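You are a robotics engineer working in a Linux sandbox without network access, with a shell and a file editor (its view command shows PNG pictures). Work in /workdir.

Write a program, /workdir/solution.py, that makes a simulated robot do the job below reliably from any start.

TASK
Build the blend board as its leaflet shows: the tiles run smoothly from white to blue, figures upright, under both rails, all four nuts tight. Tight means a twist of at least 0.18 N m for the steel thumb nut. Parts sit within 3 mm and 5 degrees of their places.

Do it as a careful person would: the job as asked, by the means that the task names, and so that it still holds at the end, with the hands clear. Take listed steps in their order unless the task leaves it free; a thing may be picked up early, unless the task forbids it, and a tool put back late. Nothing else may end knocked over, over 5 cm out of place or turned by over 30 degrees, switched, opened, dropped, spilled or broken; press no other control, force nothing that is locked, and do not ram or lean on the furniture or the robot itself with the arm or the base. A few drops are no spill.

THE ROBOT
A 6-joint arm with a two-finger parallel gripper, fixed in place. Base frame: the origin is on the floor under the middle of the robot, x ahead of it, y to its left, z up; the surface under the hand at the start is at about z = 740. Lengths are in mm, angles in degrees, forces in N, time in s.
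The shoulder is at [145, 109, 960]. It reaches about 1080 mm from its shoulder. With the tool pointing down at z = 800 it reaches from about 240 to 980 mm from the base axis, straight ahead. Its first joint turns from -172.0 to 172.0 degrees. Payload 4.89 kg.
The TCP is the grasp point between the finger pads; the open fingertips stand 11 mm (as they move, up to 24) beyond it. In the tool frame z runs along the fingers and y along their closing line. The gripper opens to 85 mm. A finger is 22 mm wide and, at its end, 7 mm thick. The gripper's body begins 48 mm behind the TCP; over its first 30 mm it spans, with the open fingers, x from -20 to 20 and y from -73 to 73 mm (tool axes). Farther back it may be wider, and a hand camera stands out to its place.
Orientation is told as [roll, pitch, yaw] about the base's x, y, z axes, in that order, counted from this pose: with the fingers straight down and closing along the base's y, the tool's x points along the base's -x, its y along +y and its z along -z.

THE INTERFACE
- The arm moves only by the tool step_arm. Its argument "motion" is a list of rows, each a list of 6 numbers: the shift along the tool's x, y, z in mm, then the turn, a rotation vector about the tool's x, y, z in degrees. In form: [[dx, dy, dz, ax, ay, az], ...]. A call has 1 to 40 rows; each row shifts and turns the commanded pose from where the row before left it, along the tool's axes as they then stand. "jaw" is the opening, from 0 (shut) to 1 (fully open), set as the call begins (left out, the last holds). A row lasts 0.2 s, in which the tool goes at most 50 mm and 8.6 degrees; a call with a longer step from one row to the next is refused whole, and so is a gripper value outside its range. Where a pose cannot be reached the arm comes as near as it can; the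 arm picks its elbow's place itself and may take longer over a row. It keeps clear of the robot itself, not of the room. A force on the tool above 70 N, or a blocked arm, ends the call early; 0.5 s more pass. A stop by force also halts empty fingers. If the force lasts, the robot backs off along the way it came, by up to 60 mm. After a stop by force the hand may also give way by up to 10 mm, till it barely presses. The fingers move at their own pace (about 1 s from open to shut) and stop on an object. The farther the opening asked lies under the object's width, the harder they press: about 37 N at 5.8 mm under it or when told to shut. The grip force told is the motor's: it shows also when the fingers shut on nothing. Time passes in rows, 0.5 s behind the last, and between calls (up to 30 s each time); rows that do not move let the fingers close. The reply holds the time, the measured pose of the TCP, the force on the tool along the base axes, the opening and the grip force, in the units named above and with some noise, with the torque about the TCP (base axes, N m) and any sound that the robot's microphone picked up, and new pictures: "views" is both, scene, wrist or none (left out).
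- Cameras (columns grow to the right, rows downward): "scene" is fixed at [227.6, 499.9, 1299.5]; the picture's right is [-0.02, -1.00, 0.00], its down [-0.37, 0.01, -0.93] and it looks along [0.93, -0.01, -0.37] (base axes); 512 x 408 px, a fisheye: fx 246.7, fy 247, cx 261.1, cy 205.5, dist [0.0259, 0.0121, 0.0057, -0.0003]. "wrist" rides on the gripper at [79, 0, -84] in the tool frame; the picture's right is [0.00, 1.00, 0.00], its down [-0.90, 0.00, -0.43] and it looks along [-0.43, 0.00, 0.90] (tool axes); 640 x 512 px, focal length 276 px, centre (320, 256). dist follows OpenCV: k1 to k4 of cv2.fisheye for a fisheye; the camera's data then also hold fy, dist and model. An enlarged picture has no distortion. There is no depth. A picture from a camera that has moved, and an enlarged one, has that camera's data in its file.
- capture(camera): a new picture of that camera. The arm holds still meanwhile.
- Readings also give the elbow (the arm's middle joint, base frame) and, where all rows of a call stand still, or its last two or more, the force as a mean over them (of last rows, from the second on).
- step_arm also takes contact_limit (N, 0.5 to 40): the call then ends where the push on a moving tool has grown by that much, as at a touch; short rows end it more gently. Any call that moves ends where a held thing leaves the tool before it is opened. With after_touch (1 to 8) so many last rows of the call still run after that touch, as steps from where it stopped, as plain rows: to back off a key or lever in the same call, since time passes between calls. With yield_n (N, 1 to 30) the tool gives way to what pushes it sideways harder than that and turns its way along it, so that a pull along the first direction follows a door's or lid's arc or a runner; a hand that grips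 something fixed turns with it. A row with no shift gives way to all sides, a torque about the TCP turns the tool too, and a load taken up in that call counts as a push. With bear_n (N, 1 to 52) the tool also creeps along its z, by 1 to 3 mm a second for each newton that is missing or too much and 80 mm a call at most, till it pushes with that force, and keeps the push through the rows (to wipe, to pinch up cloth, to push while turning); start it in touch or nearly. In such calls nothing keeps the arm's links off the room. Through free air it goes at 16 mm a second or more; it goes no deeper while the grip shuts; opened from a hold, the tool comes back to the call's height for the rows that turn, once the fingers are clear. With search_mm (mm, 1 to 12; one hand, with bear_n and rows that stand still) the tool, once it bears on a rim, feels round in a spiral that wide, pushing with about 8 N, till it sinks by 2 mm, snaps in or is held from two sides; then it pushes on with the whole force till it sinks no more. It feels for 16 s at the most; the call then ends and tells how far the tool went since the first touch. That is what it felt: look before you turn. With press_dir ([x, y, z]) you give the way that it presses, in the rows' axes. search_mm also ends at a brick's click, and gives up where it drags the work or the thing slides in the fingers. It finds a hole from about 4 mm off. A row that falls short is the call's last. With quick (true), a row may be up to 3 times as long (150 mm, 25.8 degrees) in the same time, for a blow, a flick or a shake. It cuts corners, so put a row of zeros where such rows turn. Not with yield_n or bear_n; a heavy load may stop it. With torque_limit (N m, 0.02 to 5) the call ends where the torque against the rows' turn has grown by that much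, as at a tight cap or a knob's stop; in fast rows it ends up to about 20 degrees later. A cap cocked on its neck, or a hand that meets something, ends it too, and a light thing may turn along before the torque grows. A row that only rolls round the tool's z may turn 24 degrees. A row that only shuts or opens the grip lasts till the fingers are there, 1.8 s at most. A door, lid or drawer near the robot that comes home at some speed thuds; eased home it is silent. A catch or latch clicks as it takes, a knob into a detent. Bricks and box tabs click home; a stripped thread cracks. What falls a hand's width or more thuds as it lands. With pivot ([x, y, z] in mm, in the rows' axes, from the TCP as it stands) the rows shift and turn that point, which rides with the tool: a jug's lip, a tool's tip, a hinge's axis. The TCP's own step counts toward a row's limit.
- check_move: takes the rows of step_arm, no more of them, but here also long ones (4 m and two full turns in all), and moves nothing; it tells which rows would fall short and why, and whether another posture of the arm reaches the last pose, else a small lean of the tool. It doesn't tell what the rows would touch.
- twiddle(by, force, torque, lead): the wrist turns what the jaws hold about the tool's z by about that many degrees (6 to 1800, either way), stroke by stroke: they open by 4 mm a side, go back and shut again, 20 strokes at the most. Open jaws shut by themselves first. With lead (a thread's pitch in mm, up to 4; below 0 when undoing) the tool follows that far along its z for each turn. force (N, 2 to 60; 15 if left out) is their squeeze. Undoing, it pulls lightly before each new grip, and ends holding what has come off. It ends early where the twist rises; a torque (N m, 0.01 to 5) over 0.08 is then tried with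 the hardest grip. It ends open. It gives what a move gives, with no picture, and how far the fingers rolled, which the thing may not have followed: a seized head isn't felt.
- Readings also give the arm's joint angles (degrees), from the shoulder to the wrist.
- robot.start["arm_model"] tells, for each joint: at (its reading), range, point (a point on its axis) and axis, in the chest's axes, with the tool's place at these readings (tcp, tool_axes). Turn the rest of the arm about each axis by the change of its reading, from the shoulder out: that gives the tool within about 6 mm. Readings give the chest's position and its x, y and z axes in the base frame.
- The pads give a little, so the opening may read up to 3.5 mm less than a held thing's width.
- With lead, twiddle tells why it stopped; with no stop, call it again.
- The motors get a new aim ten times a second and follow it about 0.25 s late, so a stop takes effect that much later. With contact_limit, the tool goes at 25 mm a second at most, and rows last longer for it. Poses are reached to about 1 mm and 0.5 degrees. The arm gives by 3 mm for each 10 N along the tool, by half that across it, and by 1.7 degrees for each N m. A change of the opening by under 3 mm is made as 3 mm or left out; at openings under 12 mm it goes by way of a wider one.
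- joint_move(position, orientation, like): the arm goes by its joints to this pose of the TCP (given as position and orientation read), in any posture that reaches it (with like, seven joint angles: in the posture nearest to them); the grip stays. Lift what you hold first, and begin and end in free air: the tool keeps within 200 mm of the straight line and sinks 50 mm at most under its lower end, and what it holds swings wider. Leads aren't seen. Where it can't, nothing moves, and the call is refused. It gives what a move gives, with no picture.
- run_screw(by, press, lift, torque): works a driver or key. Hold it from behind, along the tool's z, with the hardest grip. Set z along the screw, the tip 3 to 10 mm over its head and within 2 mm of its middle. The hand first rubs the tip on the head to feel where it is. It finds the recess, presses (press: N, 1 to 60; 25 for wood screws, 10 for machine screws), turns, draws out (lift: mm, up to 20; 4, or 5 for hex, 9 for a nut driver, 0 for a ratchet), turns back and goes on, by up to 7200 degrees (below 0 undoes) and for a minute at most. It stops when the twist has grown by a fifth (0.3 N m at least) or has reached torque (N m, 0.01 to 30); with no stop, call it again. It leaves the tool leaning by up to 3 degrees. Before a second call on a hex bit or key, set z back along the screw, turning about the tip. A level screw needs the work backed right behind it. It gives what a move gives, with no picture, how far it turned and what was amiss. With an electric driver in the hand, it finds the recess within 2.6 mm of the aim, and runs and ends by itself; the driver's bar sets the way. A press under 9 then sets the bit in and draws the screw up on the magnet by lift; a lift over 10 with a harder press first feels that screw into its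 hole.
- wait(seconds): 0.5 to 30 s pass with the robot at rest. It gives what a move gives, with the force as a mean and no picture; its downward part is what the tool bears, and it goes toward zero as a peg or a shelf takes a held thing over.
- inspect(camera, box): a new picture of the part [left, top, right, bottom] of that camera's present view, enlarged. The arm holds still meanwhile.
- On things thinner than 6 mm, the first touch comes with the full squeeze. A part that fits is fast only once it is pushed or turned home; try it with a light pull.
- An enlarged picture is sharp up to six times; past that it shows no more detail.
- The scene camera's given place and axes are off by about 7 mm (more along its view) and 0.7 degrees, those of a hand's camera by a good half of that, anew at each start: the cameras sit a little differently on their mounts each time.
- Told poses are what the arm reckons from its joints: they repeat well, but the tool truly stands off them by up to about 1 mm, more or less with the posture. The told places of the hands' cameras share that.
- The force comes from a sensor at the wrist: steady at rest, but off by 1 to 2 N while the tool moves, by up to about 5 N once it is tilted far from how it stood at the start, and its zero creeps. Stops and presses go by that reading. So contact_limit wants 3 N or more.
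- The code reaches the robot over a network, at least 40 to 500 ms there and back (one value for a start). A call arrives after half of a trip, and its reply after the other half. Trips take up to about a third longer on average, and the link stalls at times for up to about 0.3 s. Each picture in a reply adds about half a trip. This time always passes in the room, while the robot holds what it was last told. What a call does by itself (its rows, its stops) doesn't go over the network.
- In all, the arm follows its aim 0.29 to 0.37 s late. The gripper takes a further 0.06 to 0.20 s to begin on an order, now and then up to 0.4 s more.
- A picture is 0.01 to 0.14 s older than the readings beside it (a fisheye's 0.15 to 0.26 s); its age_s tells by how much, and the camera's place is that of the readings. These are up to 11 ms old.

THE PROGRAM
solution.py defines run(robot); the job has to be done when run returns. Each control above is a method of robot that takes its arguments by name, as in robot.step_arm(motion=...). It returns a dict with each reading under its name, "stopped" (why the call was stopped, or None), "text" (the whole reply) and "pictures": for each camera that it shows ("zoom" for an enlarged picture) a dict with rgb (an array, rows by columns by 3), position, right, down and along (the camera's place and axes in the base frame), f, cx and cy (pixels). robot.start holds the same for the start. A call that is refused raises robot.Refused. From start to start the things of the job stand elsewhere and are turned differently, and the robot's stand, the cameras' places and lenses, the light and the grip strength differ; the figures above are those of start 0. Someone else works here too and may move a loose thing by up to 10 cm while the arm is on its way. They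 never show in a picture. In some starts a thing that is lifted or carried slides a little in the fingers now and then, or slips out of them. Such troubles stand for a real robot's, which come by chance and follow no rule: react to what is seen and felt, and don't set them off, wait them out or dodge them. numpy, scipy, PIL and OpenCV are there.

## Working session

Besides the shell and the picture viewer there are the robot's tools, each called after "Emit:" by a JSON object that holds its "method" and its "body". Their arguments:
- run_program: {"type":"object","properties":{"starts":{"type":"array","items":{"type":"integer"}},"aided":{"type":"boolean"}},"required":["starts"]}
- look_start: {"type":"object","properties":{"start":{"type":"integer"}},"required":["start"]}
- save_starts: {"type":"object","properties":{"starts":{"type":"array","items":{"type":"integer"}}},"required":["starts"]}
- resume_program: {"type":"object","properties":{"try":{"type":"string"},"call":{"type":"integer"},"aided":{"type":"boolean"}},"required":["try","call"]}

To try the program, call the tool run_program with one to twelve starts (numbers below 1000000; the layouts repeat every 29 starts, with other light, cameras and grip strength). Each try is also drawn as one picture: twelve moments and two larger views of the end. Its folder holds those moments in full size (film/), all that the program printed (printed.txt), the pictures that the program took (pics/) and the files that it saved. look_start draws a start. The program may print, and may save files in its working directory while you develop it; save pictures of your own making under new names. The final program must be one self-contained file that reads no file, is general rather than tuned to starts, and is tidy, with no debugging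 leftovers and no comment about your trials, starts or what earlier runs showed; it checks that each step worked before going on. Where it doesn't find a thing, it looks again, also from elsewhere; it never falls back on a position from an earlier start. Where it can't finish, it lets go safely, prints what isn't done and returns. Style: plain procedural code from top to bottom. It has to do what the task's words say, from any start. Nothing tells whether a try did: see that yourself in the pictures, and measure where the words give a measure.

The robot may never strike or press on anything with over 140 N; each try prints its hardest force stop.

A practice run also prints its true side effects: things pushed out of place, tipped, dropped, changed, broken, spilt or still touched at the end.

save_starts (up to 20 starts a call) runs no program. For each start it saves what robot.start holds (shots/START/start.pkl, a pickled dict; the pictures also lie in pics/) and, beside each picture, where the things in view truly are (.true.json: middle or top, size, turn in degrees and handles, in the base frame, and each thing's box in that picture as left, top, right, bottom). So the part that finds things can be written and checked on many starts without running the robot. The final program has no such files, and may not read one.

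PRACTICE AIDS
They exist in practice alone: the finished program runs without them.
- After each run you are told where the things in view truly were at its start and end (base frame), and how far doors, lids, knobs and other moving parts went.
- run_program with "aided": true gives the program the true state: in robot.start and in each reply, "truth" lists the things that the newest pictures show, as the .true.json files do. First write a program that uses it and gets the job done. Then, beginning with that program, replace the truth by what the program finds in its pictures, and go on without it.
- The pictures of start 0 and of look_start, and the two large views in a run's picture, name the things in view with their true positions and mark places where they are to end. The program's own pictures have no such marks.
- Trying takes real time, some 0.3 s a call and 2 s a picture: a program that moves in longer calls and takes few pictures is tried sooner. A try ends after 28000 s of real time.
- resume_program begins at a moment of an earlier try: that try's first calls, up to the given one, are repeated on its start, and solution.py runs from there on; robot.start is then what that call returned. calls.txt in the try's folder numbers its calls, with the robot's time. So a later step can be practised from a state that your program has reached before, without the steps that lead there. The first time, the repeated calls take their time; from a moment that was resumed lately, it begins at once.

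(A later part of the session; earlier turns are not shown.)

```bash
cd /workdir; cat src/d_see.py src/e_parts.py
```

```text
# ---------------------------------------------------------------- pictures

def as_view(picture, mount):
    """A picture with its camera's told pose and the pose corrected for the mount's error."""
    told = pose_at(*picture["position"])
    axes = np.column_stack([picture["right"], picture["down"], picture["along"]])
    told[:3, :3] = Rotation.from_matrix(axes).as_matrix()
    return SimpleNamespace(rgb=np.asarray(picture["rgb"], np.float32), told=told, camera=told @ mount,
                           f=picture["f"], centre=np.array([picture["cx"], picture["cy"]]) - 0.5)


def pixels_of(view, points):
    local = to_local(view.camera, points)
    return view.centre + view.f * local[..., :2] / np.maximum(local[..., 2:], 1.0)


def colours_at(view, points):
    """The colours at a 2D array of points; NaN outside the picture."""
    pixels = np.clip(pixels_of(view, points), -9, 9999).astype(np.float32)
    return cv2.remap(view.rgb, pixels[..., 0], pixels[..., 1], cv2.INTER_LINEAR,
                     borderMode=cv2.BORDER_CONSTANT, borderValue=(np.nan,) * 3)


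def grid(length, width, cell):
    """Points of a level rectangle about the origin; columns run along x and rows along y."""
    xs, ys = (cell * np.arange(-round(side / 2 / cell), round(side / 2 / cell) + 1)
              for side in (length, width))
    return np.dstack([*np.meshgrid(xs, ys), np.zeros((len(ys), len(xs)))])


def look(job):
    job.wide = as_view(job.robot.capture(camera="wrist")["pictures"]["wrist"], job.mount)
    return job.wide


def look_closely(job, points):
    """An enlarged picture of the part of the hand camera's view that holds these points."""
    aim = SimpleNamespace(camera=job.hand @ job.camera @ job.mount, f=job.wide.f, centre=job.wide.centre)
    full = np.array(job.wide.rgb.shape[1::-1])
    pixels = np.clip(pixels_of(aim, points), 0, full)
    low, high = pixels.min(0), pixels.max(0)
    size = full * np.clip(((high - low) / full).max(), 0.17, 0.95)
    corner = np.clip((low + high - size) / 2, 0, full - size)
    reply = job.robot.inspect(camera="wrist", box=[int(v) for v in np.r_[corner, corner + size]])
    return as_view(reply["pictures"]["zoom"], job.mount)


def around(pose, length, width):
    return to_base(pose, [[x * length / 2, y * width / 2, 0] for x in (-1, 1) for y in (-1, 1)])


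# ---------------------------------------------------------------- fitting outlines

def outline_edges(corners, spacing, inset):
    """Points on the sides of an anticlockwise outline, as rows of place and outward normal."""
    edges = []
    for a, b in zip(np.array(corners, float), np.roll(corners, -1, 0)):
        length = np.linalg.norm(b - a)
        way = (b - a) / length
        count = max(int((length - 2 * inset) / spacing), 1)
        for along in length / 2 + spacing * (np.arange(count) - (count - 1) / 2):
            edges.append([*(a + along * way), 0, way[1], -way[0], 0])
    return np.array(edges)


def box_corners(left, right, bottom, top):
    return [(left, bottom), (right, bottom), (right, top), (left, top)]


def circle_edges(radius, count, x=0.0, inward=False):
    angles = np.arange(count) * 2 * np.pi / count
    out = np.column_stack([np.cos(angles), np.sin(angles), np.zeros(count)])
    return np.hstack([out * radius + [x, 0, 0], -out if inward else out])


def trace(view, pose, edges, tint, span):
    """Finds within span mm of each edge where the tint falls most steeply along its normal.

    Without a tint, any change of colour counts. Gives the edges found and their rays in the camera.
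    """
    pixel = np.linalg.norm(view.camera[:3, 3] - to_base(pose, edges[:, :3]), axis=1).min() / view.f
    offsets = np.linspace(-1, 1, 2 * int(span / pixel * 2 + 5) + 1) * (span + 2 * pixel)
    pitch = offsets[1] - offsets[0]
    lines = edges[:, None, :3] + offsets[:, None] * edges[:, None, 3:]
    aside = np.cross(edges[:, None, 3:], [0, 0, 0.3])
    colours = np.mean([colours_at(view, to_base(pose, lines + k * aside)) for k in (-1, 0, 1)], 0)
    inside = np.isfinite(colours).all((1, 2))
    edges = edges[inside]
    slope = ndimage.gaussian_filter1d(colours[inside], max(0.6 * pixel, 0.12) / pitch, axis=1, order=1)
    fall = (np.linalg.norm(slope, axis=2) if tint is None else -slope @ tint) * pixel / pitch
    best = (fall * (1 - 0.5 * (offsets / offsets[-1]) ** 2))[:, 2:-2].argmax(1) + 2
    before, peak, after = (fall[np.arange(len(best)), best + k] for k in (-1, 0, 1))
    between = (before - after) / np.minimum(2 * (before - 2 * peak + after), -1e-6)
    found = (peak > max(1.5, 0.15 * np.percentile(np.r_[peak, 0], 80))) & (abs(between) < 1)
    points = edges[:, :3] + (offsets[best] + between * pitch)[:, None] * edges[:, 3:]
    rays = to_local(view.camera, to_base(pose, points))
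    return SimpleNamespace(edges=edges[found], rays=rays[found], in_view=len(edges), pixel=pixel)


def misses(traced, camera, pose):
    """How far each traced ray passes outside its edge, in mm."""
    eye = seen_from(pose, camera)
    rays = traced.rays @ eye[:3, :3].T
    hits = eye[:3, 3] + rays * ((traced.edges[:, 2] - eye[2, 3]) / rays[:, 2])[:, None]
    return ((hits - traced.edges[:, :3]) * traced.edges[:, 3:]).sum(1)


def fit(view, guess, edges, tint, spans, freedom):
    """Moves a pose till its edges lie on the picture's. Gives it and the edges that agree.

    freedom tells how far the guess may be off in each of its six parts (mm, degrees).
    """
    freedom, change = np.array(freedom, float), np.zeros(6)
    for span in spans:
        traced = trace(view, guess @ pose_at(*change * freedom), edges, tint, span)
        if len(traced.edges) < 12:
            return guess, edges[:0]
        scale = max(0.15 * span, 0.3 * traced.pixel, 0.1)

        def errors(trial):
            miss = misses(traced, view.camera, guess @ pose_at(*trial * freedom)) / scale
            return np.r_[0.5 * np.sign(miss) * np.sqrt(np.log1p(miss ** 2)), trial]

        change = least_squares(errors, change, max_nfev=25).x
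    pose = guess @ pose_at(*change * freedom)
    agree = abs(misses(traced, view.camera, pose)) < max(0.4, 0.8 * traced.pixel)
    return pose, traced.edges[agree]


# ---------------------------------------------------------------- the board and the leaflet

GREY = np.array([0.3, 0.5, 0.2])


def image_of(outlines, length, width, cell):
    """Filled outlines as they would appear on grid(length, width, cell)."""
    rows, columns = grid(length, width, cell).shape[:2]
    fine = np.zeros((rows * 8, columns * 8), np.uint8)
    for outline in outlines:
        corners = (np.array(outline) / cell + [columns / 2, rows / 2]) * 8 - 0.5
        cv2.fillPoly(fine, [np.round(corners).astype(np.int32)], 255)
    return cv2.resize(fine, (columns, rows), interpolation=cv2.INTER_AREA).astype(np.float32)


def lettering_image(cell):
    return image_of([box_corners(*bar) for bar in LETTER_BARS] + LETTER_OUTLINES, 340, 16, cell)


def lettering_edges():
    outlines = [box_corners(*bar) for bar in LETTER_BARS] + LETTER_OUTLINES[:2]
    edges = np.vstack([outline_edges(outline, 0.7, 0.5) for outline in outlines])
    image = lettering_image(0.25)
    for gap in (0.5, 1.2):
        cells = (edges[:, :2] + gap * edges[:, 3:5]) / 0.25 + np.array(image.shape[::-1]) // 2
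        edges = edges[image[tuple(np.round(cells).astype(int).T[::-1])] < 30]
    on_shaft = abs(edges[:, 0]) < 89
    edges = edges[~on_shaft | (np.arange(len(edges)) % 3 == 0)]
    return edges + [0, LETTERING_Y, 0, 0, 0, 0]


LETTERING_EDGES = lettering_edges()


def match_lettering(view, guess, reach, turns, cell):
    """Seeks the board's print within reach mm of a guess. Gives the likeness and the board's pose."""
    template = cv2.GaussianBlur(lettering_image(cell), (0, 0), 1.0)
    points = grid(340 + 2 * reach, 16 + 2 * reach, cell)
    best = (-1.0, guess)
    for turn in turns:
        strip = guess @ pose_at(y=LETTERING_Y, rz=turn)
        grey = colours_at(view, to_base(strip, points)) @ GREY
        grey = np.nan_to_num(grey, nan=255).astype(np.float32)
        thin = cv2.morphologyEx(grey, cv2.MORPH_TOPHAT, np.ones((int(7 / cell) * 2 + 1,) * 2))
        likeness = cv2.matchTemplate(cv2.GaussianBlur(thin, (0, 0), 1.0), template, cv2.TM_CCOEFF_NORMED)
        strength = cv2.matchTemplate(thin, template / template.sum(), cv2.TM_CCORR)
        _, score, _, (column, row) = cv2.minMaxLoc(likeness * (strength > 8))
        if score > best[0]:
            middle = points[row + template.shape[0] // 2, column + template.shape[1] // 2]
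            best = (score, strip @ pose_at(*middle) @ pose_at(y=-LETTERING_Y))
    return best


def fit_board(view, guess, height_doubt):
    return fit(view, guess, LETTERING_EDGES, GREY, (2.0, 1.0, 0.6), (5, 5, height_doubt, 0, 0, 2))


def solve_mount(views, board):
    """The error of the camera's mount and the board's pose that suit all these views at once."""
    traces = []
    for view in views:
        matches = [match_lettering(view, raised(board, z), 16, (-1, 0, 1), 1.0) for z in range(-12, 13, 2)]
        pose, agreeing = fit_board(view, max(matches, key=lambda match: match[0])[1], 5)
        if len(agreeing) > 150:
            traces.append((view, trace(view, pose, agreeing, GREY, 0.5)))

    def errors(trial):
        mount, pose = pose_at(*trial[:6]), board @ pose_at(*trial[6:])
        return np.concatenate([misses(traced, view.told @ mount, pose) for view, traced in traces])

    def weighed(trial):
        height = board[2, 3] + trial[8] - TABLE_Z - BOARD_THICKNESS
        return np.r_[errors(trial), 1.0 * height, 100 * trial[9], 10 * trial[10]]

    if len(traces) < 5:
        return None
    best = least_squares(weighed, np.zeros(12)).x
    return pose_at(*best[:6]), board @ pose_at(*best[6:]), np.sqrt(np.mean(errors(best) ** 2))


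def match_leaflet(view, board):
    """Seeks the leaflet behind the board. Gives the likeness and the pose of the middle of its foot."""
    middle = np.array([52, 72])
    template = 255 - image_of([outline - middle for outline in LEAFLET_PICTURES], 306, 96, 3.0)
    points = grid(800, 96, 3.0) + [*middle, 0]
    best = (-1.0, None)
    for turn in range(-42, 43, 3):
        for behind in range(60, 400, 5):
            foot = board @ pose_at(z=-BOARD_THICKNESS, rz=turn) @ pose_at(y=behind)
            red = colours_at(view, to_base(foot @ pose_at(rx=LEAFLET_SLOPE), points))[..., 0]
            likeness = cv2.matchTemplate(np.nan_to_num(red), template, cv2.TM_CCOEFF_NORMED)[0]
            if likeness.max() > best[0]:
                best = (likeness.max(), foot @ pose_at(x=3.0 * (likeness.argmax() - len(likeness) // 2)))
    return best


# ---------------------------------------------------------------- the loose parts

BLUE = np.array([-0.6, 0.0, 1.0])
WOOD = np.array([1.0, 0.0, -1.2])
STEEL = np.array([0.0, 0.3, 0.7])
TILE_EDGES = outline_edges(box_corners(-21.6, 21.6, -26.7, 26.7), 1.0, 3.0) - [0, 0, 0.4, 0, 0, 0]
RAIL_EDGES = outline_edges(box_corners(-198, 198, -13, 13), 2.0, 2.0)
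RAIL_HOLES = np.vstack([circle_edges(3.5, 30, x, inward=True) for x in (-STUD_X, STUD_X)])
NUT_HOLE = circle_edges(3.31, 48, inward=True)
NUT_RIM = circle_edges(12.0, 72)
FIGURES = {figure: np.unpackbits(np.frombuffer(bytes.fromhex(dots), np.uint8)).reshape(28, 64)[::-1]
           for figure, dots in FIGURE_DOTS.items()}
ON_TABLE = (5, 5, 0, 0, 0, 5)


def slopes_of(colours):
    """How steeply the colours' logarithms change along x and y, as complex numbers."""
    logs = np.log(colours + 20)
    along, across = (ndimage.gaussian_filter(logs, (0.9, 0.9, 0), order=order)
                     for order in ((0, 1, 0), (1, 0, 0)))
    return np.nan_to_num(along + 1j * across)


def agreement(field, edges, cell, turn=0.0, power=1):
    """For each place, how well a field of directions runs against the normals of these edges."""
    spin = np.exp(1j * np.radians(turn))
    places = (edges[:, 0] + 1j * edges[:, 1]) * spin / cell
    half = int(abs(places).max()) + 1
    kernel = np.zeros((2 * half + 1,) * 2, complex)
    index = (np.round(places.imag).astype(int) + half, np.round(places.real).astype(int) + half)
    np.add.at(kernel, index, (-(edges[:, 3] + 1j * edges[:, 4]) * spin) ** power / len(edges))
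    return sum(cv2.filter2D(part(field).astype(np.float32), -1, part(kernel).astype(np.float32),
                            borderType=cv2.BORDER_CONSTANT) for part in (np.real, np.imag))


def peaks_of(scores, least, apart):
    tops = np.argwhere((scores == ndimage.maximum_filter(scores, int(2 * apart))) & (scores > least))
    return sorted(map(tuple, tops), key=lambda top: -scores[top])


def tile_guesses(colours, cell):
    slope = slopes_of(colours) @ BLUE
    turns = np.arange(0, 180, 4)
    scores = np.array([agreement(slope / (abs(slope) + 0.01), TILE_EDGES, cell, turn) for turn in turns])
    return [(top, turns[scores[:, top[0], top[1]].argmax()], scores.max(0)[top])
            for top in peaks_of(scores.max(0), 0.5, 20 / cell)]


def nut_guesses(colours, cell):
    slopes = slopes_of(colours)
    slope = slopes @ STEEL
    hole = agreement(slope / (abs(slope) + 0.03), NUT_HOLE, cell)
    lines = (slopes ** 2).sum(2) / ((abs(slopes) ** 2).sum(2) + 0.02 ** 2)
    scores = np.minimum(hole, agreement(lines, NUT_RIM, cell, power=2))
    return [(top, 0.0, scores[top]) for top in peaks_of(scores, 0.45, 10 / cell)]


def rail_guesses(colours, cell):
    logs = np.log(ndimage.gaussian_filter(colours, (1, 1, 0)) + 10)
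    warmth = np.nan_to_num(logs[..., 0] - (logs[..., 1] + logs[..., 2]) / 2, nan=-1)
    size = int(45 / cell)
    warmer = cv2.morphologyEx(warmth, cv2.MORPH_TOPHAT, cv2.getStructuringElement(cv2.MORPH_ELLIPSE, (size, size)))
    usual = np.median(warmth[warmth > -1]) if (warmth > -1).any() else 0.0
    wood = ndimage.binary_opening((warmer > 0.12) & (warmth > usual + 0.12), iterations=int(6 / cell))
    labels, count = ndimage.label(wood)
    guesses = []
    for label in range(1, count + 1):
        (column, row), sides, turn = cv2.minAreaRect(np.argwhere(labels == label)[:, ::-1].astype(np.float32))
        if abs(max(sides) * cell - 400) < 30 and 18 < min(sides) * cell < 44:
            guesses.append(((round(row), round(column)), turn + 90 * (sides[1] > sides[0]), 1.0))
    return guesses


def guesses_in(view, kind, area, length, width, cell):
    """Rough poses of things that look like this kind of part, on a level area at their top's height."""
    points = grid(length, width, cell)
    finder = {"tile": tile_guesses, "nut": nut_guesses, "rail": rail_guesses}[kind]
    return [(area @ pose_at(*points[top], rz=turn), score)
            for top, turn, score in finder(colours_at(view, to_base(area, points)), cell)]


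def read_figure(view, pose):
    """Gives the likeness of the best figure, that figure, and the pose in which it stands upright."""
    readings = []
    for turn in (0, 180):
        upright = pose @ pose_at(rz=turn)
        red = colours_at(view, to_base(upright, grid(24, 13, FIGURE_CELL) + [0, 2, 0.7]))[..., 0]
        red = cv2.GaussianBlur(np.log(np.nan_to_num(red) + 10), (0, 0), 0.8)
        for figure, dots in FIGURES.items():
            ink = cv2.morphologyEx(red, cv2.MORPH_TOPHAT if figure > 50 else cv2.MORPH_BLACKHAT, np.ones((11, 11)))
            template = cv2.GaussianBlur(dots.astype(np.float32), (0, 0), 1.0)
            readings.append((cv2.matchTemplate(ink, template, cv2.TM_CCOEFF_NORMED).max(), figure, upright))
    return max(readings, key=lambda reading: reading[0])


def examine(view, kind, guess, freedom=ON_TABLE):
    """The part at a guessed pose with its exact pose, or None if the picture shows no such part there."""
    figure = None
    if kind == "tile":
        pose, agreeing = fit(view, guess, TILE_EDGES, BLUE, (3.0, 1.5, 0.8), freedom)
        likeness, figure, pose = read_figure(view, pose)
        good = likeness > 0.78 and len(agreeing) > 0.4 * len(TILE_EDGES)
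    elif kind == "nut":
        pose, agreeing = fit(view, guess, NUT_HOLE, STEEL, (2.0, 0.8, 0.4), freedom[:5] + (0,))
        good = len(agreeing) > 0.7 * len(NUT_HOLE)
    else:
        pose, _ = fit(view, guess, RAIL_EDGES, WOOD, (8.0, 3.0), freedom)
        pose, agreeing = fit(view, pose, RAIL_HOLES, GREY, (4.0, 2.0, 1.0), (5, 5, 2, 0, 0, 1))
        good = len(agreeing) > 0.7 * len(RAIL_HOLES)
    return SimpleNamespace(kind=kind, pose=pose, figure=figure, eye=view.camera[:3, 3]) if good else None


def part_near(view, kind, pose, reach):
    """The part of this kind that lies within reach mm of a pose, however it is turned, or None."""
    length, width, _ = SIZE[kind]
    margin, cell, least = {"tile": (50, 0.8, 0.6), "nut": (20, 0.5, 0.5), "rail": (120, 2.0, 0)}[kind]
    for guess, score in guesses_in(view, kind, levelled(pose), length + 2 * reach + margin,
                                   width + 2 * reach + margin, cell):
        part = score > least and distance(guess, pose) < reach and examine(view, kind, guess)
        if part:
            part.score = score  #D
            return part
    return None


def crossing(first, second):
    """Where a part is, from two sightings: the point where their lines meet, and by how much they miss."""
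    ways = np.column_stack([part.pose[:3, 3] - part.eye for part in (first, second)])
    along = np.linalg.lstsq(ways * [1, -1], second.eye - first.eye, rcond=None)[0]
    points = [first.eye, second.eye] + (ways * along).T
    return points[1], np.linalg.norm(points[1] - points[0])
```

```bash
cd /workdir; cat src/f_clear.py src/g_survey.py
```

```text
# ---------------------------------------------------------------- keeping clear

def tip_length(opening):
    """How far the fingertips stand beyond the TCP: they swing on links of 57 mm."""
    return np.sqrt(57.0 ** 2 - (opening / 2 - 5) ** 2) - 33.1


def block(spacing, *spans):
    axes = [np.linspace(low, high, int((high - low) / spacing) + 2) for low, high in spans]
    return np.stack(np.meshgrid(*axes), -1).reshape(-1, 3)


def hand_points(opening):
    """Points that fill the fingers, the gripper's body and the camera."""
    tip, inner = -tip_length(opening), opening / 2
    finger = np.vstack([block(6, (-11, 11), (inner, inner + 8), (tip, tip + 36)),
                        block(8, (-14, 14), (inner, inner + 18), (tip + 30, tip + 44)),
                        block(10, (-20, 20), (inner, inner + 31), (tip + 44, 78))])
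    return np.vstack([finger, finger * [1, -1, 1], block(20, (-42, 62), (-50, 50), (70, 240)),
                      block(12, (-104, -40), (-24, 24), (72, 125))])


def moving_points(job):
    """The hand with what it holds."""
    if not job.held:
        return hand_points(85.0)
    length, width, height = SIZE[job.held.kind]
    part = block(12, (-length / 2, length / 2), (-width / 2, width / 2), (-height, 0))
    return np.vstack([hand_points(job.width), to_base(job.held.grip, part)])


def clearance(job, points, but=None):
    """The least distance of these points from the board, its studs, the loose parts and the leaflet."""
    boxes = [(part.pose, SIZE[part.kind][:2]) for part in job.loose + job.built if part is not but]
    boxes += [(job.board @ pose_at(y=-7, z=RIB_HEIGHT), (400, 130))]
    boxes += [(job.board @ pose_at(x, y, STUD_HEIGHT), (12, 12)) for x, y in STUDS]
    gaps = []
    for top, size in boxes:
        local = to_local(top, points)
        outside = np.column_stack([abs(local[:, :2]) - np.array(size) / 2, local[:, 2]])
        gaps.append(np.linalg.norm(np.maximum(outside, 0), axis=1).min())
    if job.leaflet is not None:
        local = to_local(job.leaflet @ pose_at(rx=LEAFLET_SLOPE), points)
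        outside = np.column_stack([abs(local[:, 0]) - LEAFLET_SIZE[0] / 2 - 4, local[:, 2] - 3,
                                   points[:, 2] - TABLE_Z - LEAFLET_SIZE[2]])
        gaps.append(np.linalg.norm(np.maximum(outside, 0), axis=1).min())
    return min(gaps)


def drawn_in(job, hand):
    """This pose, or one just so much nearer to the shoulder that the arm reaches it."""
    inward = (job.arm.shoulder - hand[:3, 3])[:2]
    for _ in range(100):
        if posture(job, hand)[2] > 6:
            break
        hand = pose_at(*3 * inward / np.linalg.norm(inward)) @ hand
    return hand


def travel(job, goal, **options):
    """Goes up, across and down to a pose, on the shortest of some ways that is clear of all things."""
    points, ways = moving_points(job), []
    frame = job.board if job.leaflet is None else job.leaflet
    for limit in (1000, 0, -60, -120, -180, -240, -300):
        for height in (45, 60, 90) if job.held else (90,):
            ends = [drawn_in(job, raised(hand, max(0, TABLE_Z + height - to_base(hand, points)[:, 2].min())))
                    for hand in (job.aim, goal)]
            detour = [pose_at(*frame[:3, 1] * min(0, limit - seen_from(frame, end)[1, 3])) @ end for end in ends]
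            way = [ends[0], *detour, ends[1]]
            path = path_through(job, way, 20)
            gap = min(clearance(job, to_base(hand, points)) for hand in path)
            ways.append((gap + min(0, min(posture(job, hand)[2] for hand in path)), way))
            if ways[-1][0] > 14:
                break
        if ways[-1][0] > 14:
            break
    gap, way = max(ways, key=lambda way: round(way[0]))
    if gap <= 14: D("tight travel", gap)  #D
    move(job, *way, goal, pace=25 if job.held else 40, **options)


# ---------------------------------------------------------------- looking round

def new_job(robot):
    job = SimpleNamespace(robot=robot, arm=arm_measures(robot.start), mount=np.eye(4), board=None,
                          leaflet=None, loose=[], built=[], held=None, lost_at=None, shunned=[])
    note(job, robot.start)
    job.aim = job.hand
    job.wide = as_view(robot.start["pictures"]["wrist"], job.mount)
    job.camera = seen_from(job.hand, job.wide.told)
    return job


def vantage(job, point, aside=0.0):
    """A high pose from which the camera sees this point clear of the fingers."""
    outward = heading(point - job.arm.shoulder) + aside
    for lean in (10, 0, 18, 26, 34, -10, 42):
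        hand = pose_at(rz=outward) @ pose_at(ry=-lean)
        eye = to_base(pose_at(point[0], point[1], TABLE_Z, rz=outward),
                      [-400 * np.tan(np.radians(lean + 8)), 0, 400])
        hand[:3, 3] = eye - to_base(hand, job.camera[:3, 3])
        if reachable(job, hand, spare=20):
            return hand
    return None


def look_from_above(job, point, aside=0.0):
    hand = vantage(job, np.asarray(point, float), aside)
    if hand is not None and job.board is None:
        move(job, hand, rest=2)
    elif hand is not None:
        travel(job, hand, rest=2)
    if not job.held and job.width < 80:
        step(job, still(1), opening=85)
    return look(job)


def find_board(job):
    """Looks over the table till the board's print shows."""
    for aside in (0, 25, -25):
        for way in (0, -30, 30, -60, 60):
            middle = pose_at(*job.arm.shoulder[:2], TABLE_Z + BOARD_THICKNESS, rz=way) @ pose_at(x=700)
            view = look_from_above(job, middle[:3, 3], aside)
            _, board = match_lettering(view, middle, 330, range(0, 360, 2), 2.5)
            likeness, board = match_lettering(view, board, 12, np.arange(-2, 2.1, 0.5), 1.5)
            if likeness > 0.7:
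                set_board(job, board)
                return True
    return False


def calibrate(job):
    """Finds how the camera truly sits on the hand, by seeing the board's print from all sides."""
    places = [(0, -110, 150, 25, 0, 90), (0, 10, 150, 0, 0, 90), (-60, -10, 120, 0, 22, 60),
              (-80, -30, 80, 0, 0, 0), (0, -100, 140, 0, 0, -50), (-20, -30, 110, 0, 0, 0),
              (60, -10, 120, 0, -22, 120), (80, -30, 80, 0, 0, 180), (0, -100, 140, 0, 0, 230),
              (20, -30, 110, 0, 0, 180)]
    views = [job.wide]
    for *place, yaw in places:
        hand = job.board @ pose_at(*place) @ pose_at(rz=yaw)
        if reachable(job, hand) and clearance(job, to_base(hand, moving_points(job))) > 20:
            travel(job, hand, rest=3)
            views.append(look(job))
    solved = solve_mount(views, job.board)
    if solved is None or solved[2] > 0.6:
        return False
    job.mount, job.board = solved[0], levelled(solved[1])
    job.table = job.board[2, 3] - BOARD_THICKNESS - PRINT_HEIGHT
    D("mount", parts_of(job.mount), "board", parts_of(job.board), solved[2], len(views))  #D
    return True


def find_leaflet(job):
    for x, aside in ((60, 0), (160, 0), (60, 25), (60, -25)):
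        view = look_from_above(job, to_base(job.board, [x, 120, 0]), aside)
        likeness, foot = match_leaflet(view, job.board)
        D("leaflet", likeness, parts_of(seen_from(job.board, foot))[[0, 1, 5]])  #D
        if likeness > 0.72:
            job.leaflet = foot
            return True
    return False


def check_board(job):
    """Measures the board anew by a word and the arrow. Tells whether it was near its old place."""
    view = look(job)
    guess = match_lettering(view, job.board, 12, np.arange(-3, 3.1, 0.5), 1.0)[1]
    fits = [fit_board(view, start, 0.5) for start in (job.board, guess)]
    pose, agreeing = max(fits, key=lambda fitted: len(fitted[1]))
    D(" board", parts_of(seen_from(job.board, pose))[[0, 1, 2, 5]], (abs(agreeing[:, 3]) > 0.3).sum(), (abs(agreeing[:, 0]) < 89).sum())  #D
    good = (abs(agreeing[:, 3]) > 0.3).sum() > 120 and (abs(agreeing[:, 0]) < 89).sum() > 30
    if good:
        set_board(job, pose)
    return good


def refine_board(job):
    """Corrects the board's pose a little by whatever the camera sees of its print."""
    pose, agreeing = fit(look(job), job.board, LETTERING_EDGES, GREY, (1.2, 0.6), (0.15, 0.5, 0.1, 0, 0, 0.07))
    D(" refine", parts_of(seen_from(job.board, pose))[[0, 1, 2, 5]], len(agreeing))  #D
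    if len(agreeing) > 70:
        set_board(job, pose)
    return len(agreeing) > 70


def set_board(job, pose):
    job.board = pose
    for part in job.built:
        part.pose = pose @ pose_at(*part.place.at)


def remember(job, part):
    job.loose = [other for other in job.loose if not (
        other.kind == part.kind and (distance(other.pose, part.pose) < 20 or part.figure and part.figure == other.figure))]
    job.loose.append(part)


def at_height(part, z):
    """Where a sighted part would be if its top were at this height."""
    way = part.pose[:3, 3] - part.eye
    return pose_at(*way * (z - part.pose[2, 3]) / way[2]) @ part.pose


def over_board(job, pose):
    x, y, _ = to_local(job.board, pose[:3, 3])
    return abs(x) < 200 and -72 < y < 58


def is_built(job, part):
    return any(other.kind == part.kind and distance(at_height(part, other.pose[2, 3]), other.pose) < 5
               for other in job.built)


def scan(job, point, aside=0.0, level=0.0):
    """Looks down on a place and notes the loose parts that lie round it, about level mm over the table."""
    view = look_from_above(job, point, aside)
    for kind, length, width, cell, least in (("rail", 800, 620, 2.0, 0), ("tile", 520, 520, 1.5, 0.68),
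                                             ("nut", 520, 520, 1.0, 0.58)):
        area = pose_at(point[0], point[1], job.table + level + SIZE[kind][2], rz=heading(job.board[:3, 0]))
        for guess, score in guesses_in(view, kind, area, length, width, cell):
            known = any(part.kind == kind and distance(part.pose, guess) < 8 for part in job.loose)
            if known or score < least or is_built(job, SimpleNamespace(kind=kind, pose=guess, eye=view.camera[:3, 3])):
                continue
            if kind == "rail":
                part = examine(view, kind, guess)
            else:
                part = part_near(look_closely(job, around(guess, 90, 90)), kind, guess, 10)
            D(" scan", kind, score, to_local(job.board, guess[:3, 3])[:2], part and part.figure, bool(part))  #D
            if part:
                on_board = at_height(part, job.table + max(level, BOARD_THICKNESS) + SIZE[kind][2])
                part.pose = on_board if over_board(job, on_board) else at_height(part, job.table + SIZE[kind][2])
                remember(job, part)


def missing(job, kind):
    return sum(place.kind == kind for place in PLACES) - sum(part.kind == kind for part in job.loose + job.built)


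def survey(job, aside=0.0):
    """Looks all round the board, till no part is missing."""
    for x, y in ((-300, 120), (0, 120), (300, 120), (300, -230), (0, -230), (-300, -230)):
        if any(missing(job, kind) > 0 for kind in SIZE):
            scan(job, to_base(job.board, [x, y, 0]), aside)
```

```bash
cd /workdir; cat src/h_pick.py src/i_build.py
```

```text
# ---------------------------------------------------------------- taking and putting down

def grasp_of(kind, width, floor, yaw, pitch=0, roll=0, along=0):
    """A way to grip a part, with the lowest corner of the fingertips floor mm over its underside."""
    tip = tip_length(width)
    hand = pose_at(x=along, rz=yaw) @ pose_at(rx=roll) @ pose_at(ry=pitch) @ pose_at(z=tip - 5)
    corners = [[x, y * (width / 2 + 8), -tip] for x in (-11, 11) for y in (-1, 1)]
    hand = raised(hand, floor - SIZE[kind][2] - to_base(hand, corners)[:, 2].min())
    final = pitch == 0 and along == 0 and width == SIZE[kind][1] and (kind == "nut" or yaw % 180 == 0)
    askew = 0 if kind == "nut" else abs(wrapped(4 * yaw)) / 4
    return SimpleNamespace(hand=hand, width=width, final=final,
                           cost=60 * (not final) + abs(pitch) + 3 * abs(roll) + abs(along) / 5 + 2 * askew)


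# Only a "final" grip suits the board. The others reach farther, or into tighter places, to bring a part nearer.
PITCHES = (0, 8, -8, 16, -16, 24, -24, 32, -32, 40, -40, 48, -48, 56, -56)
GRASPS = {
    "tile": [grasp_of("tile", SIZE["tile"][1 - side % 2], 3.0 if pitch else 6.5, 90 * side + askew, pitch)
             for side in range(4) for askew in (0, 9, -9) for pitch in PITCHES],
    "nut": [grasp_of("nut", SIZE["nut"][1], 3.0, yaw, pitch)
            for yaw in range(0, 360, 12) for pitch in PITCHES],
    "rail": [grasp_of("rail", SIZE["rail"][1], 1.5 if roll else 2.0, yaw, pitch, roll, along)
             for yaw in (0, 180) for roll in (0, 2, -2, 4, -4, 6, -6, 8, -8, 10, -10)
             for along, pitch in ((0, 0), (0, 16), (0, -16), (0, 32), (60, 0), (-60, 0), (120, 0), (-120, 0))]}


def hover_over(job, hand, height):
    return drawn_in(job, raised(hand, height))


def best_grasp(job, part, shunned=()):
    """The plainest grip on a part that the arm reaches with room for the hand, or None."""
    best, least = None, np.inf
    for grasp in sorted(GRASPS[part.kind], key=lambda grasp: grasp.cost):
        hand = levelled(part.pose) @ grasp.hand
        if grasp.cost > least:
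            break
        if not reachable(job, raised(hand, 25)) or any(close_to(hand, other, 15, 25) for other in shunned):
            continue
        points = to_base(hand, hand_points(grasp.width + 10))
        gap = min(clearance(job, points, but=part), to_base(hand, [-104, 0, 72])[2] - job.table - 25)
        cost = grasp.cost + abs(posture(job, hand)[1]) / 30 + 100 / max(gap, 0.1) ** 0.8
        if gap > 1 and cost < least:
            best, least = grasp, cost
            job.gap = gap  #D
    return best


def forget(job, part):
    job.loose = [other for other in job.loose if other is not part]


def look_before_taking(job, part, grasp):
    """Measures a part's pose from over its grip: a rail by its two holes, a small part from two places."""
    length, width, height = SIZE[part.kind]
    sightings = []
    for ahead, above in ((-50, 170),) if part.kind == "rail" else ((30, 90), (0, 45)):
        hand = hover_over(job, levelled(part.pose) @ grasp.hand @ pose_at(x=ahead), above)
        if sightings:
            move(job, hand, rest=2)
        else:
            travel(job, hand, rest=2, opening=85)
        view = look(job) if part.kind == "rail" else look_closely(job, around(part.pose, length + 36, width + 36))
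        seen = part_near(view, part.kind, part.pose, 18)
        if not seen or seen.figure != part.figure:
            forget(job, part)
            job.lost_at = part.pose
            raise Setback(f"the {part.kind} is not where it was")
        back = heading(part.pose[:3, 0]) - heading(seen.pose[:3, 0])
        part.pose = seen.pose @ pose_at(rz={"tile": 0, "rail": 180 * round(back / 180), "nut": back}[part.kind])
        sightings.append(seen)
    if len(sightings) == 2:
        point, miss = crossing(*sightings)
        D(" sight", [s.score for s in sightings], "dz", point[2] - job.table - height, "miss", miss)  #D
        if miss < 2 and point[2] > job.table + height + 4:
            part.pose[:3, 3] = point


def reach_down(job, part, hand):
    """Lowers the open fingers round a part. A rail is so thin that they feel for what it lies on."""
    if part.kind != "rail":
        move(job, hand, pace=2, contact_limit=4, rest=1)
        return job.hand[2, 3] < hand[2, 3] + 3
    if not move(job, raised(hand, 3), pace=2, contact_limit=4):
        return False
    if not move(job, raised(hand, -6), pace=0.6, contact_limit=3, rest=1):
        floor = to_base(job.hand, hand_points(job.width))[:, 2].min()
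        D(" floor", floor + SIZE["rail"][2] - part.pose[2, 3], job.force)  #D
        part.pose[2, 3] = floor + SIZE["rail"][2]
        move(job, raised(job.hand, 2.0), rest=1)
    return True


def take(job, part):
    """Grips a part and lifts it a little."""
    for _ in range(3):
        grasp, planned = best_grasp(job, part, job.shunned), part.pose
        if grasp is None:
            job.shunned = []
            raise Setback(f"there is no way to grip the {part.kind}")
        D("take", part.kind, part.figure, to_local(job.board, part.pose[:3, 3])[:2], "lean", lean_of(grasp.hand), "w", grasp.width, "gap", job.gap, "posture", posture(job, part.pose @ grasp.hand))  #D
        look_before_taking(job, part, grasp)
        if close_to(planned, part.pose, 4, 3):
            break
    hand = levelled(part.pose) @ grasp.hand
    move(job, hover_over(job, hand, 45), raised(hand, 24), opening=grasp.width + 10, rest=3)
    if not reach_down(job, part, hand):
        job.shunned.append(hand)
        move(job, raised(hand, 24), pace=10)
        raise Setback(f"the hand touched something beside the {part.kind}")
    step(job, still(5), opening=grasp.width - 8)
    forget(job, part)
    job.held = SimpleNamespace(kind=part.kind, figure=part.figure, width=grasp.width, final=grasp.final,
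                               grip=squared(seen_from(job.hand, part.pose), part.kind))
    move(job, raised(hand, 25), pace=10)


def squared(grip, kind):
    """A part's pose in the hand once the pads have centred it and turned its sides flat to them."""
    grip = grip.copy()
    if kind != "nut":
        across = max((sign * grip[:3, axis] for axis in (0, 1) for sign in (1, -1)), key=lambda way: way[1])
        grip[:3, :3] = Rotation.from_rotvec(np.cross(across, [0, 1, 0])).as_matrix() @ grip[:3, :3]
    grip[1, 3] = 0
    return grip


def hand_for(job, pose):
    """The pose of the hand that brings the held part to this one."""
    return pose @ np.linalg.inv(job.held.grip)


def release(job, lift=45):
    opening, job.held = job.held.width + 10, None
    step(job, still(4), opening=opening)
    move(job, raised(job.aim, 18), hover_over(job, job.aim, lift), pace=12, rest=2)


def free_spots(job):
    """Poses on the table before the board where the held part can be left and then gripped well."""
    held, spots = job.held, []
    length, width, height = SIZE[held.kind]
    now = levelled(job.hand @ held.grip)
    outline = block(10, (-length / 2, length / 2), (-width / 2, width / 2), (-height, 0))
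    for x in range(-240, 241, 30):
        for y in range(-300, -109, 15):
            spot = now.copy()
            spot[:3, 3] = *to_base(job.board, [x, y, 0])[:2], job.table + height
            room = clearance(job, to_base(spot, outline))
            if room > 10 and abs(x) + length / 2 < 270:
                spots.append((distance(spot, now) / 30 - min(room, 55), spot))
    for _, spot in sorted(spots, key=lambda spot: spot[0]):
        for turn in (0, 15, -15, 30, -30, 60, -60):
            part = SimpleNamespace(kind=held.kind, figure=held.figure, pose=spot @ pose_at(rz=turn))
            hand = hand_for(job, part.pose)
            same_side = abs(posture(job, hand)[1] - posture(job, job.hand)[1]) < 120
            points = np.vstack([to_base(hand, hand_points(held.width + 10)), to_base(part.pose, outline)])
            if reachable(job, hand, 30) and same_side and clearance(job, points) > 10:
                grasp = best_grasp(job, part)
                if grasp and grasp.final:
                    yield part


def put_down(job):
    """Leaves the held part on a free spot of the table."""
    taken = []
    for part in free_spots(job):
        if any(distance(part.pose, other) < 70 for other in taken):
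            continue
        hand = hand_for(job, part.pose)
        travel(job, raised(hand, 26))
        if move(job, raised(hand, 6), pace=4, contact_limit=4):
            move(job, raised(hand, -1), pace=1, contact_limit=4, rest=1)
        D(" put down", to_local(job.board, part.pose[:3, 3])[:2], job.hand[2, 3] - hand[2, 3])  #D
        if job.hand[2, 3] < hand[2, 3] + 8:
            release(job)
            remember(job, part)
            return part
        taken.append(part.pose)
    raise Setback("there is no free spot on the table")


def seek(job, place):
    """A loose part that suits a place. One that has gone astray is looked for, and taken, before the others."""
    def suiting():
        return [part for part in job.loose if (part.kind, part.figure) == (place.kind, place.figure)]

    if job.lost_at is not None:
        for aside, level in ((0, 0), (40, 26), (-40, 44)):
            if missing(job, place.kind) > 0:
                scan(job, job.lost_at[:3, 3], aside, level)
    for aside in (0, 30, -30):
        if not suiting():
            survey(job, aside)
    if not suiting():
        raise Setback(f"no {place.kind} for it is to be seen")
    near, job.lost_at = job.board @ pose_at(*place.at) if job.lost_at is None else job.lost_at, None
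    return min(suiting(), key=lambda part: (not over_board(job, part.pose), distance(part.pose, near)))


def fetch(job, place):
    """Ends with the part for a place in the hand, in a grip that suits the board."""
    take(job, seek(job, place))
    if not job.held.final:
        take(job, put_down(job))
    if not job.held.final:
        raise Setback(f"the {place.kind} cannot be gripped squarely")


# ---------------------------------------------------------------- building

HELD_EDGES = {"tile": TILE_EDGES[abs(TILE_EDGES[:, 0]) > 13], "nut": NUT_HOLE,
              "rail": RAIL_EDGES[(abs(RAIL_EDGES[:, 0]) > 20) & (abs(RAIL_EDGES[:, 0]) < 110)]}


def check_grip(job):
    """Measures how the held part sits in the fingers now."""
    held = job.held
    length, width, _ = SIZE[held.kind]
    guess, edges = job.hand @ held.grip, HELD_EDGES[held.kind]
    tint, freedom, least = {"tile": (None, (5, 3, 2, 0.5, 5, 1), 0.6), "nut": (STEEL, (5, 3, 1, 0, 15, 0), 0.7),
                            "rail": (WOOD, (0, 3, 2, 0, 5, 2), 0.35)}[held.kind]
    view = look(job) if held.kind == "rail" else look_closely(job, around(guess, length + 24, width + 24))
    fits = []
    for sunk, tipped in ((0, 0), (3, 0), (0, 8), (0, -8), (6, 0), (-3, 0), (3, 16), (3, -16), (9, 0)):
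        fits.append(fit(view, guess @ pose_at(z=-sunk, ry=tipped), edges, tint, (3.0, 2.0, 1.0, 0.5), freedom))
        if len(fits[-1][1]) > 1.35 * least * len(edges):
            break
    pose, agreeing = max(fits, key=lambda fitted: len(fitted[1]))
    D(" grip", parts_of(seen_from(guess, pose)), len(agreeing) / len(edges), len(fits))  #D
    if len(agreeing) < least * len(edges):
        raise Setback(f"the {held.kind} has shifted in the fingers")
    if held.kind == "rail":
        pose = guess @ pose_at(*parts_of(seen_from(guess, pose)) * [0, 1, 0, 0, 0, 1])
    held.grip = seen_from(job.hand, pose)
    if lean_of(held.grip) > 12:
        raise Setback(f"the {held.kind} has tipped in the fingers")


def bring_over_board(job, pose):
    """Takes the held part, or else the hand, to a pose in the board's frame and measures the board from there."""
    for _ in range(3):
        hand = hand_for(job, job.board @ pose) if job.held else job.board @ pose
        travel(job, drawn_in(job, levelled(hand)), rest=3)
        if check_board(job):
            return
        if not find_board(job):
            break
    raise Setback("the board is not to be seen")


def hover_with(job, pose):
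    """Brings the held part to a pose just over its place and takes a last look at the board and the grip."""
    move(job, hand_for(job, pose), pace=15, rest=3)
    refine_board(job)
    check_grip(job)


def held_pose(job):
    return job.hand @ job.held.grip


def tile_pose(job, place, sideways, height, tilt):
    """A tile over its pocket, tilted down toward one corner, which is moved toward the pocket's corner."""
    length, width, thickness = SIZE["tile"]
    corner = np.array([length / 2, -width / 2, -thickness])
    moved = corner + place.at + [sideways, -sideways, height]
    return job.board @ pose_at(*moved, rx=5 * tilt, ry=6 * tilt) @ pose_at(*-corner)


def dip_tile(job, place):
    """Lowers the tilted tile till its lowest corner is inside the pocket."""
    for sideways in (-1.0, -1.0, -2.0, 0.0):
        hover_with(job, tile_pose(job, place, sideways, 25, 1))
        settle(job, hand_for(job, tile_pose(job, place, sideways, 22, 1)), 0.5, 0.3)
        if move(job, hand_for(job, tile_pose(job, place, sideways, 8, 1)), pace=2, contact_limit=4):
            move(job, hand_for(job, tile_pose(job, place, sideways, 1.6, 1)), pace=1, contact_limit=4, rest=1)
        check_grip(job)
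        D(" dip", job.tries, parts_of(seen_from(tile_pose(job, place, sideways, 1.6, 1), held_pose(job))), job.force)  #D
        if close_to(held_pose(job), tile_pose(job, place, sideways, 1.0, 1), 2.2, 2.5):
            return
        move(job, raised(job.aim, 20), pace=5)
    raise Setback("the tile does not go into its pocket")


def lay_tile(job, place):
    """Dips one corner of the tile into its pocket, slides it into the pocket's corner and lays it flat."""
    bring_over_board(job, pose_at(-45 * np.sign(job.held.grip[0, 0]), -10, 75))
    move(job, hand_for(job, tile_pose(job, place, -1.0, 48, 1)), pace=25)
    dip_tile(job, place)
    laid = move(job, *(hand_for(job, tile_pose(job, place, *way)) for way in ((0.9, 1.6, 1), (0.9, 1.2, 0.3), (0.3, 0.5, 0))),
                pace=0.7, contact_limit=15, rest=1)
    D(" laid", laid, parts_of(seen_from(tile_pose(job, place, 0, 0, 0), held_pose(job))), job.force)  #D
    release(job)
    refine_board(job)
    goal = job.board @ pose_at(*place.at)
    part = examine(look_closely(job, around(goal, 70, 80)), "tile", goal, (5, 5, 4, 8, 8, 5))
    D(" SEAT", part and parts_of(seen_from(goal, part.pose)))  #D
    if not part or part.figure != place.figure or not close_to(goal, part.pose, 2.6, 2.6):
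        job.lost_at = goal
        if part:
            remember(job, part)
        raise Setback("the tile is not flat in its pocket")


def lay_rail(job, place):
    """Lowers the rail over its two studs; where it meets their tips, it tries a little aside."""
    yaw = 0 if held_pose(job)[:3, 0] @ job.board[:3, 0] > 0 else 180
    bring_over_board(job, pose_at(-45 * np.sign(job.hand[:3, 0] @ job.board[:3, 0]), -10, 68, rz=yaw))
    for x, y in ((0, 0), (0, 0), (1.0, 0), (-1.0, 0)):
        aim = pose_at(x, y) @ pose_at(*place.at, rz=yaw)
        hover_with(job, raised(job.board @ aim, 38))
        goal = job.board @ aim
        settle(job, hand_for(job, raised(goal, 33)), 0.35, 0.11)
        e = parts_of(seen_from(goal, held_pose(job)))  #D
        move(job, hand_for(job, raised(goal, -1)), pace=1.5, contact_limit=4, rest=1)
        above = seen_from(goal, held_pose(job))[2, 3]
        D(" rail", (x, y), job.tries, e[[0, 1, 5]], above, job.force)  #D
        if above < 8:
            release(job)
            return
        move(job, raised(job.aim, 52 - above), pace=5)
        if above < 21:
            break
    raise Setback("the rail does not go over its studs")


def start_nut(job, place):
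    """Slips the nut over the end of its stud and gives it its first turn."""
    job.held.grip = job.held.grip @ pose_at(rz=-lean_and_yaw(job.held.grip)[1])
    on_tip = pose_at(*place.at[:2], STUD_HEIGHT - PRINT_HEIGHT + SIZE["nut"][2], rz=90)
    bring_over_board(job, raised(on_tip, 25))
    for x, y in ((0, 0), (0, 0), (1.0, 0), (-1.0, 0), (0, 0.9), (0, -0.9)):
        hover_with(job, job.board @ raised(on_tip, 12))
        goal = job.board @ on_tip @ pose_at(x, y)
        settle(job, hand_for(job, raised(goal, 5)), 0.3, 1.0)
        move(job, hand_for(job, raised(goal, -9.5)), pace=0.7, contact_limit=3, rest=1)
        check_grip(job)
        D(" nut", (x, y), job.tries, parts_of(seen_from(goal, held_pose(job))), job.force)  #D
        if held_pose(job)[2, 3] < goal[2, 3] - 5 and lean_of(held_pose(job)) < 5:
            job.held = None
            turn_nut(job, 360)
            return
        move(job, raised(job.aim, 10), pace=4)
    raise Setback("the nut does not go over its stud")


def turn_nut(job, by):
    """Turns the nut between the fingers. Tells whether the twist has risen to the one asked for."""
    reply = note(job, job.robot.twiddle(by=by, lead=THREAD_PITCH, torque=NUT_TORQUE))
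    job.aim = job.hand
    D(" twiddle", reply["stopped"], reply.get("fingers rolled"), reply.get("strokes"), job.width)  #D
    return "rose to the torque" in (reply["stopped"] or "")


def nut_on_stud(job, place):
    """The pose of the nut that sits on this stud, as the camera sees it now."""
    seat = job.board @ pose_at(*place.at)
    view = look_closely(job, around(seat, 50, 50))
    fits = [fit(view, raised(seat, z), NUT_HOLE, STEEL, (2.0, 0.8, 0.4), (1, 1, 3, 0, 0, 0)) for z in (0, 3, 6, 9)]
    pose, agreeing = max(fits, key=lambda fitted: len(fitted[1]))
    point, miss = crossing(SimpleNamespace(pose=seat, eye=raised(seat, 100)[:3, 3]),
                           SimpleNamespace(pose=pose, eye=view.camera[:3, 3]))
    D(" on stud", point[2] - seat[2, 3], miss, len(agreeing))  #D
    if len(agreeing) < 0.55 * len(NUT_HOLE) or miss > 3:
        raise Setback("the nut is not to be seen on its stud")
    return pose_at(*point)


def tighten_nut(job, place):
    """Runs a started nut down till it is tight on the rail."""
    grasp_height = tip_length(SIZE["nut"][1]) - 9.5
    if distance(job.hand, job.board @ pose_at(*place.at)) > 5:
        bring_over_board(job, raised(pose_at(*place.at, rz=90), 55))
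        step(job, still(3), opening=SIZE["nut"][1] + 12)
    for _ in range(8):
        hand = raised(nut_on_stud(job, place), grasp_height) @ pose_at(rz=lean_and_yaw(job.hand)[1])
        if not move(job, raised(hand, 4), hand, pace=2.5, contact_limit=5, rest=1):
            raise Setback("the hand touched something beside the nut")
        if turn_nut(job, 1080):
            if nut_on_stud(job, place)[2, 3] > to_base(job.board, place.at)[2] + 1.8:
                raise Setback("the nut binds before it is down")
            move(job, raised(job.aim, 18), hover_over(job, job.aim, 45), pace=12)
            return
    raise Setback("the nut does not get tight")


def add_part(job, place):
    fetch(job, place)
    {"tile": lay_tile, "rail": lay_rail, "nut": start_nut}[place.kind](job, place)
    job.built.append(SimpleNamespace(kind=place.kind, place=place, pose=job.board @ pose_at(*place.at)))


def attempt(job, action, place):
    """Does a step, beginning it again after a setback. Tells whether it is done."""
    for _ in range(8):
        try:
            if job.held:
                put_down(job)
            action(job, place)
            return True
        except Setback as setback:
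            print(f"{place.name}: {setback}")
    return False


def run(robot):
    job = new_job(robot)
    robot.job = job  #D
    if not (find_board(job) and find_leaflet(job) and calibrate(job) and find_leaflet(job)):
        print("Nothing is built: the board and its leaflet were not found.")
        return
    survey(job)
    for place in PLACES:
        if PLACES.index(place) not in DO: continue  #D
        if not attempt(job, add_part, place) or place.kind == "nut" and TIGHT and not attempt(job, tighten_nut, place):
            print("Not done:", place.name)
            break
    else:
        for place in PLACES[9:] * TIGHT:
            attempt(job, tighten_nut, place)
    look_from_above(job, job.board[:3, 3])
```

```bash
cd /workdir; ls runs | tail -12; for s in 4 5 8; do echo == $s; grep -n -B3 -A3 "not where" runs/012_start$s/log.txt | cut -c1-170 | head -40; done
```

```text
011_start19
011_start22
011_start24
011_start5
012_start10
012_start3
012_start4
012_start5
012_start6
012_start7
012_start8
012_start9
== 4
142-355/1180  twiddle the twist at the wrist rose to the torque asked for 765 7 38.5
143-356/1180  on stud -1.80 0.10 48
144-357/1183 take nut None [23.2 -214] lean 0.00 w 26.0 gap 73 posture [-24.1 4.63 424]
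145:359/1186 PRINT nut 4: the nut is not where it was
146-362/1189  scan nut 0.83 [23.2 -214] None True
147-362/1189 take nut None [23.2 -214] lean 0.00 w 26.0 gap 73 posture [-24.0 4.57 424]
148:364/1193 PRINT nut 4: the nut is not where it was
149-367/1196  scan nut 0.84 [23.2 -214] None True
150-367/1196 take nut None [23.3 -214] lean 0.00 w 26.0 gap 73 posture [-24.0 4.57 424]
151:369/1200 PRINT nut 4: the nut is not where it was
152-372/1203  scan tile 0.68 [91 23.4] None False
153-373/1203  scan nut 0.84 [23.3 -214] None True
154-373/1203 take nut None [23.0 -214] lean 0.00 w 26.0 gap 73 posture [-24.0 4.58 424]
155:375/1208 PRINT nut 4: the nut is not where it was
156-378/1211  scan nut 0.83 [23.0 -214] None True
157-378/1211 take nut None [23.3 -214] lean 0.00 w 26.0 gap 73 posture [-24.1 4.55 424]
158:380/1215 PRINT nut 4: the nut is not where it was
159-383/1218  scan nut 0.83 [23.3 -214] None True
160-383/1218 take nut None [23.2 -214] lean 0.00 w 26.0 gap 73 posture [-24.1 4.56 424]
161:385/1222 PRINT nut 4: the nut is not where it was
162-388/1225  scan nut 0.84 [23.2 -214] None True
163-388/1225 take nut None [23.3 -214] lean 0.00 w 26.0 gap 73 posture [-24.1 4.55 424]
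164:390/1229 PRINT nut 4: the nut is not where it was
165-393/1232  scan nut 0.84 [23.3 -214] None True
166-393/1232 take nut None [23.2 -214] lean 0.00 w 26.0 gap 73 posture [-24.1 4.57 424]
167:395/1236 PRINT nut 4: the nut is not where it was
168-395/1236 PRINT Not done: nut 4
169-397/1239 END real 1516 cpu 38.2
== 5
104-277/534  grip [-0.00 -0.02 -0.44 0.00 1.16 0.04] 0.81 1
105-280/542  rail [0 0] 1.14 [-0.18 -0.33 -0.06] 1.09 [-0.40 -0.20 -0.10]
106-282/547 take nut None [-261 -118] lean 0.00 w 26.0 gap 52 posture [7.11 41.6 177]
107:284/551 PRINT nut 1: the nut is not where it was
108-287/554  scan tile 0.74 [-37.2 24.6] None False
109-288/554  scan tile 0.72 [-87 24.6] None False
110-289/554  scan tile 0.70 [-138 24.6] None False
111-290/554  scan nut 0.76 [-261 -117] None True
112-290/554 take nut None [-260 -118] lean 0.00 w 26.0 gap 51 posture [7.08 41.6 177]
113:292/559 PRINT nut 1: the nut is not where it was
114-295/563  scan tile 0.73 [-36.8 24.6] None False
115-296/563  scan tile 0.73 [-86 23.1] None False
116-297/563  scan nut 0.78 [-260 -117] None True
117-297/563 take nut None [-260 -118] lean 0.00 w 26.0 gap 51 posture [7.08 41.6 177]
118:299/568 PRINT nut 1: the nut is not where it was
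119-302/571  scan tile 0.75 [-36.8 24.6] None False
120-303/571  scan tile 0.74 [-86 24.6] None False
121-304/571  scan tile 0.71 [-137 24.6] None False
122-305/571  scan nut 0.73 [-259 -117] None True
123-305/571 take nut None [-260 -118] lean 0.00 w 26.0 gap 51 posture [7.08 41.6 177]
124:307/577 PRINT nut 1: the nut is not where it was
125-310/580  scan tile 0.75 [-36.9 23.4] None False
126-311/580  scan tile 0.73 [-86 23.4] None False
127-312/580  scan tile 0.70 [-137 23.4] None False
128-313/580  scan nut 0.76 [-260 -117] None True
129-313/580 take nut None [-260 -118] lean 0.00 w 26.0 gap 51 posture [7.08 41.6 177]
130:315/586 PRINT nut 1: the nut is not where it was
131-318/589  scan tile 0.74 [-36.8 24.6] None False
132-319/589  scan tile 0.72 [-86 23.1] None False
133-320/589  scan tile 0.69 [-137 24.6] None False
134-321/589  scan nut 0.78 [-260 -117] None True
135-321/589 take nut None [-260 -118] lean 0.00 w 26.0 gap 51 posture [7.08 41.6 177]
136:323/594 PRINT nut 1: the nut is not where it was
137-326/598  scan tile 0.74 [-36.9 24.7] None False
138-327/598  scan tile 0.71 [-86 24.7] None False
139-328/598  scan tile 0.70 [-142 20.2] None False
140-329/598  scan nut 0.80 [-260 -117] None True
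141-329/598 take nut None [-260 -118] lean 0.00 w 26.0 gap 51 posture [7.09 41.6 177]
142:331/603 PRINT nut 1: the nut is not where it was
143-334/607  scan tile 0.74 [-36.9 24.5] None False
== 8
106-278/534  grip [-0.00 0.69 -0.84 0.00 0.06 0.19] 0.96 1
107-282/544  rail [0 0] 1.27 [0.10 -0.19 0.04] 0.54 [-0.30 0.30 2.20]
108-284/549 take nut None [-261 -93] lean 0.00 w 26.0 gap 40.1 posture [10.3 54 254]
109:286/552 PRINT nut 1: the nut is not where it was
110-289/555  scan tile 0.69 [-87 22.1] None False
111-290/555  scan nut 0.71 [-261 -91] None True
112-290/555 take nut None [-261 -93] lean 0.00 w 26.0 gap 39.9 posture [10.3 54 254]
113:292/560 PRINT nut 1: the nut is not where it was
114-295/564  scan nut 0.73 [-261 -92] None True
115-295/564 take nut None [-261 -93] lean 0.00 w 26.0 gap 40.0 posture [10.3 54 254]
116:297/568 PRINT nut 1: the nut is not where it was
117-300/572  scan nut 0.70 [-260 -92] None True
118-300/572 take nut None [-261 -93] lean 0.00 w 26.0 gap 39.9 posture [10.3 54 254]
119:302/577 PRINT nut 1: the nut is not where it was
120-305/580  scan nut 0.74 [-261 -92] None True
121-305/580 take nut None [-261 -93] lean 0.00 w 26.0 gap 40.0 posture [10.3 54 254]
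122:307/585 PRINT nut 1: the nut is not where it was
123-310/588  scan nut 0.71 [-261 -94] None True
124-310/588 take nut None [-261 -93] lean 0.00 w 26.0 gap 39.9 posture [10.3 54 254]
125:312/593 PRINT nut 1: the nut is not where it was
126-315/596  scan nut 0.75 [-261 -94] None True
127-315/596 take nut None [-261 -93] lean 0.00 w 26.0 gap 39.9 posture [10.3 54 254]
128:317/601 PRINT nut 1: the nut is not where it was
129-320/604  scan nut 0.75 [-261 -92] None True
130-320/604 take nut None [-261 -93] lean 0.00 w 26.0 gap 39.9 posture [10.3 54 254]
131:322/609 PRINT nut 1: the nut is not where it was
132-322/609 PRINT Not done: nut 1
133-324/613 END real 760 cpu 36.4
```

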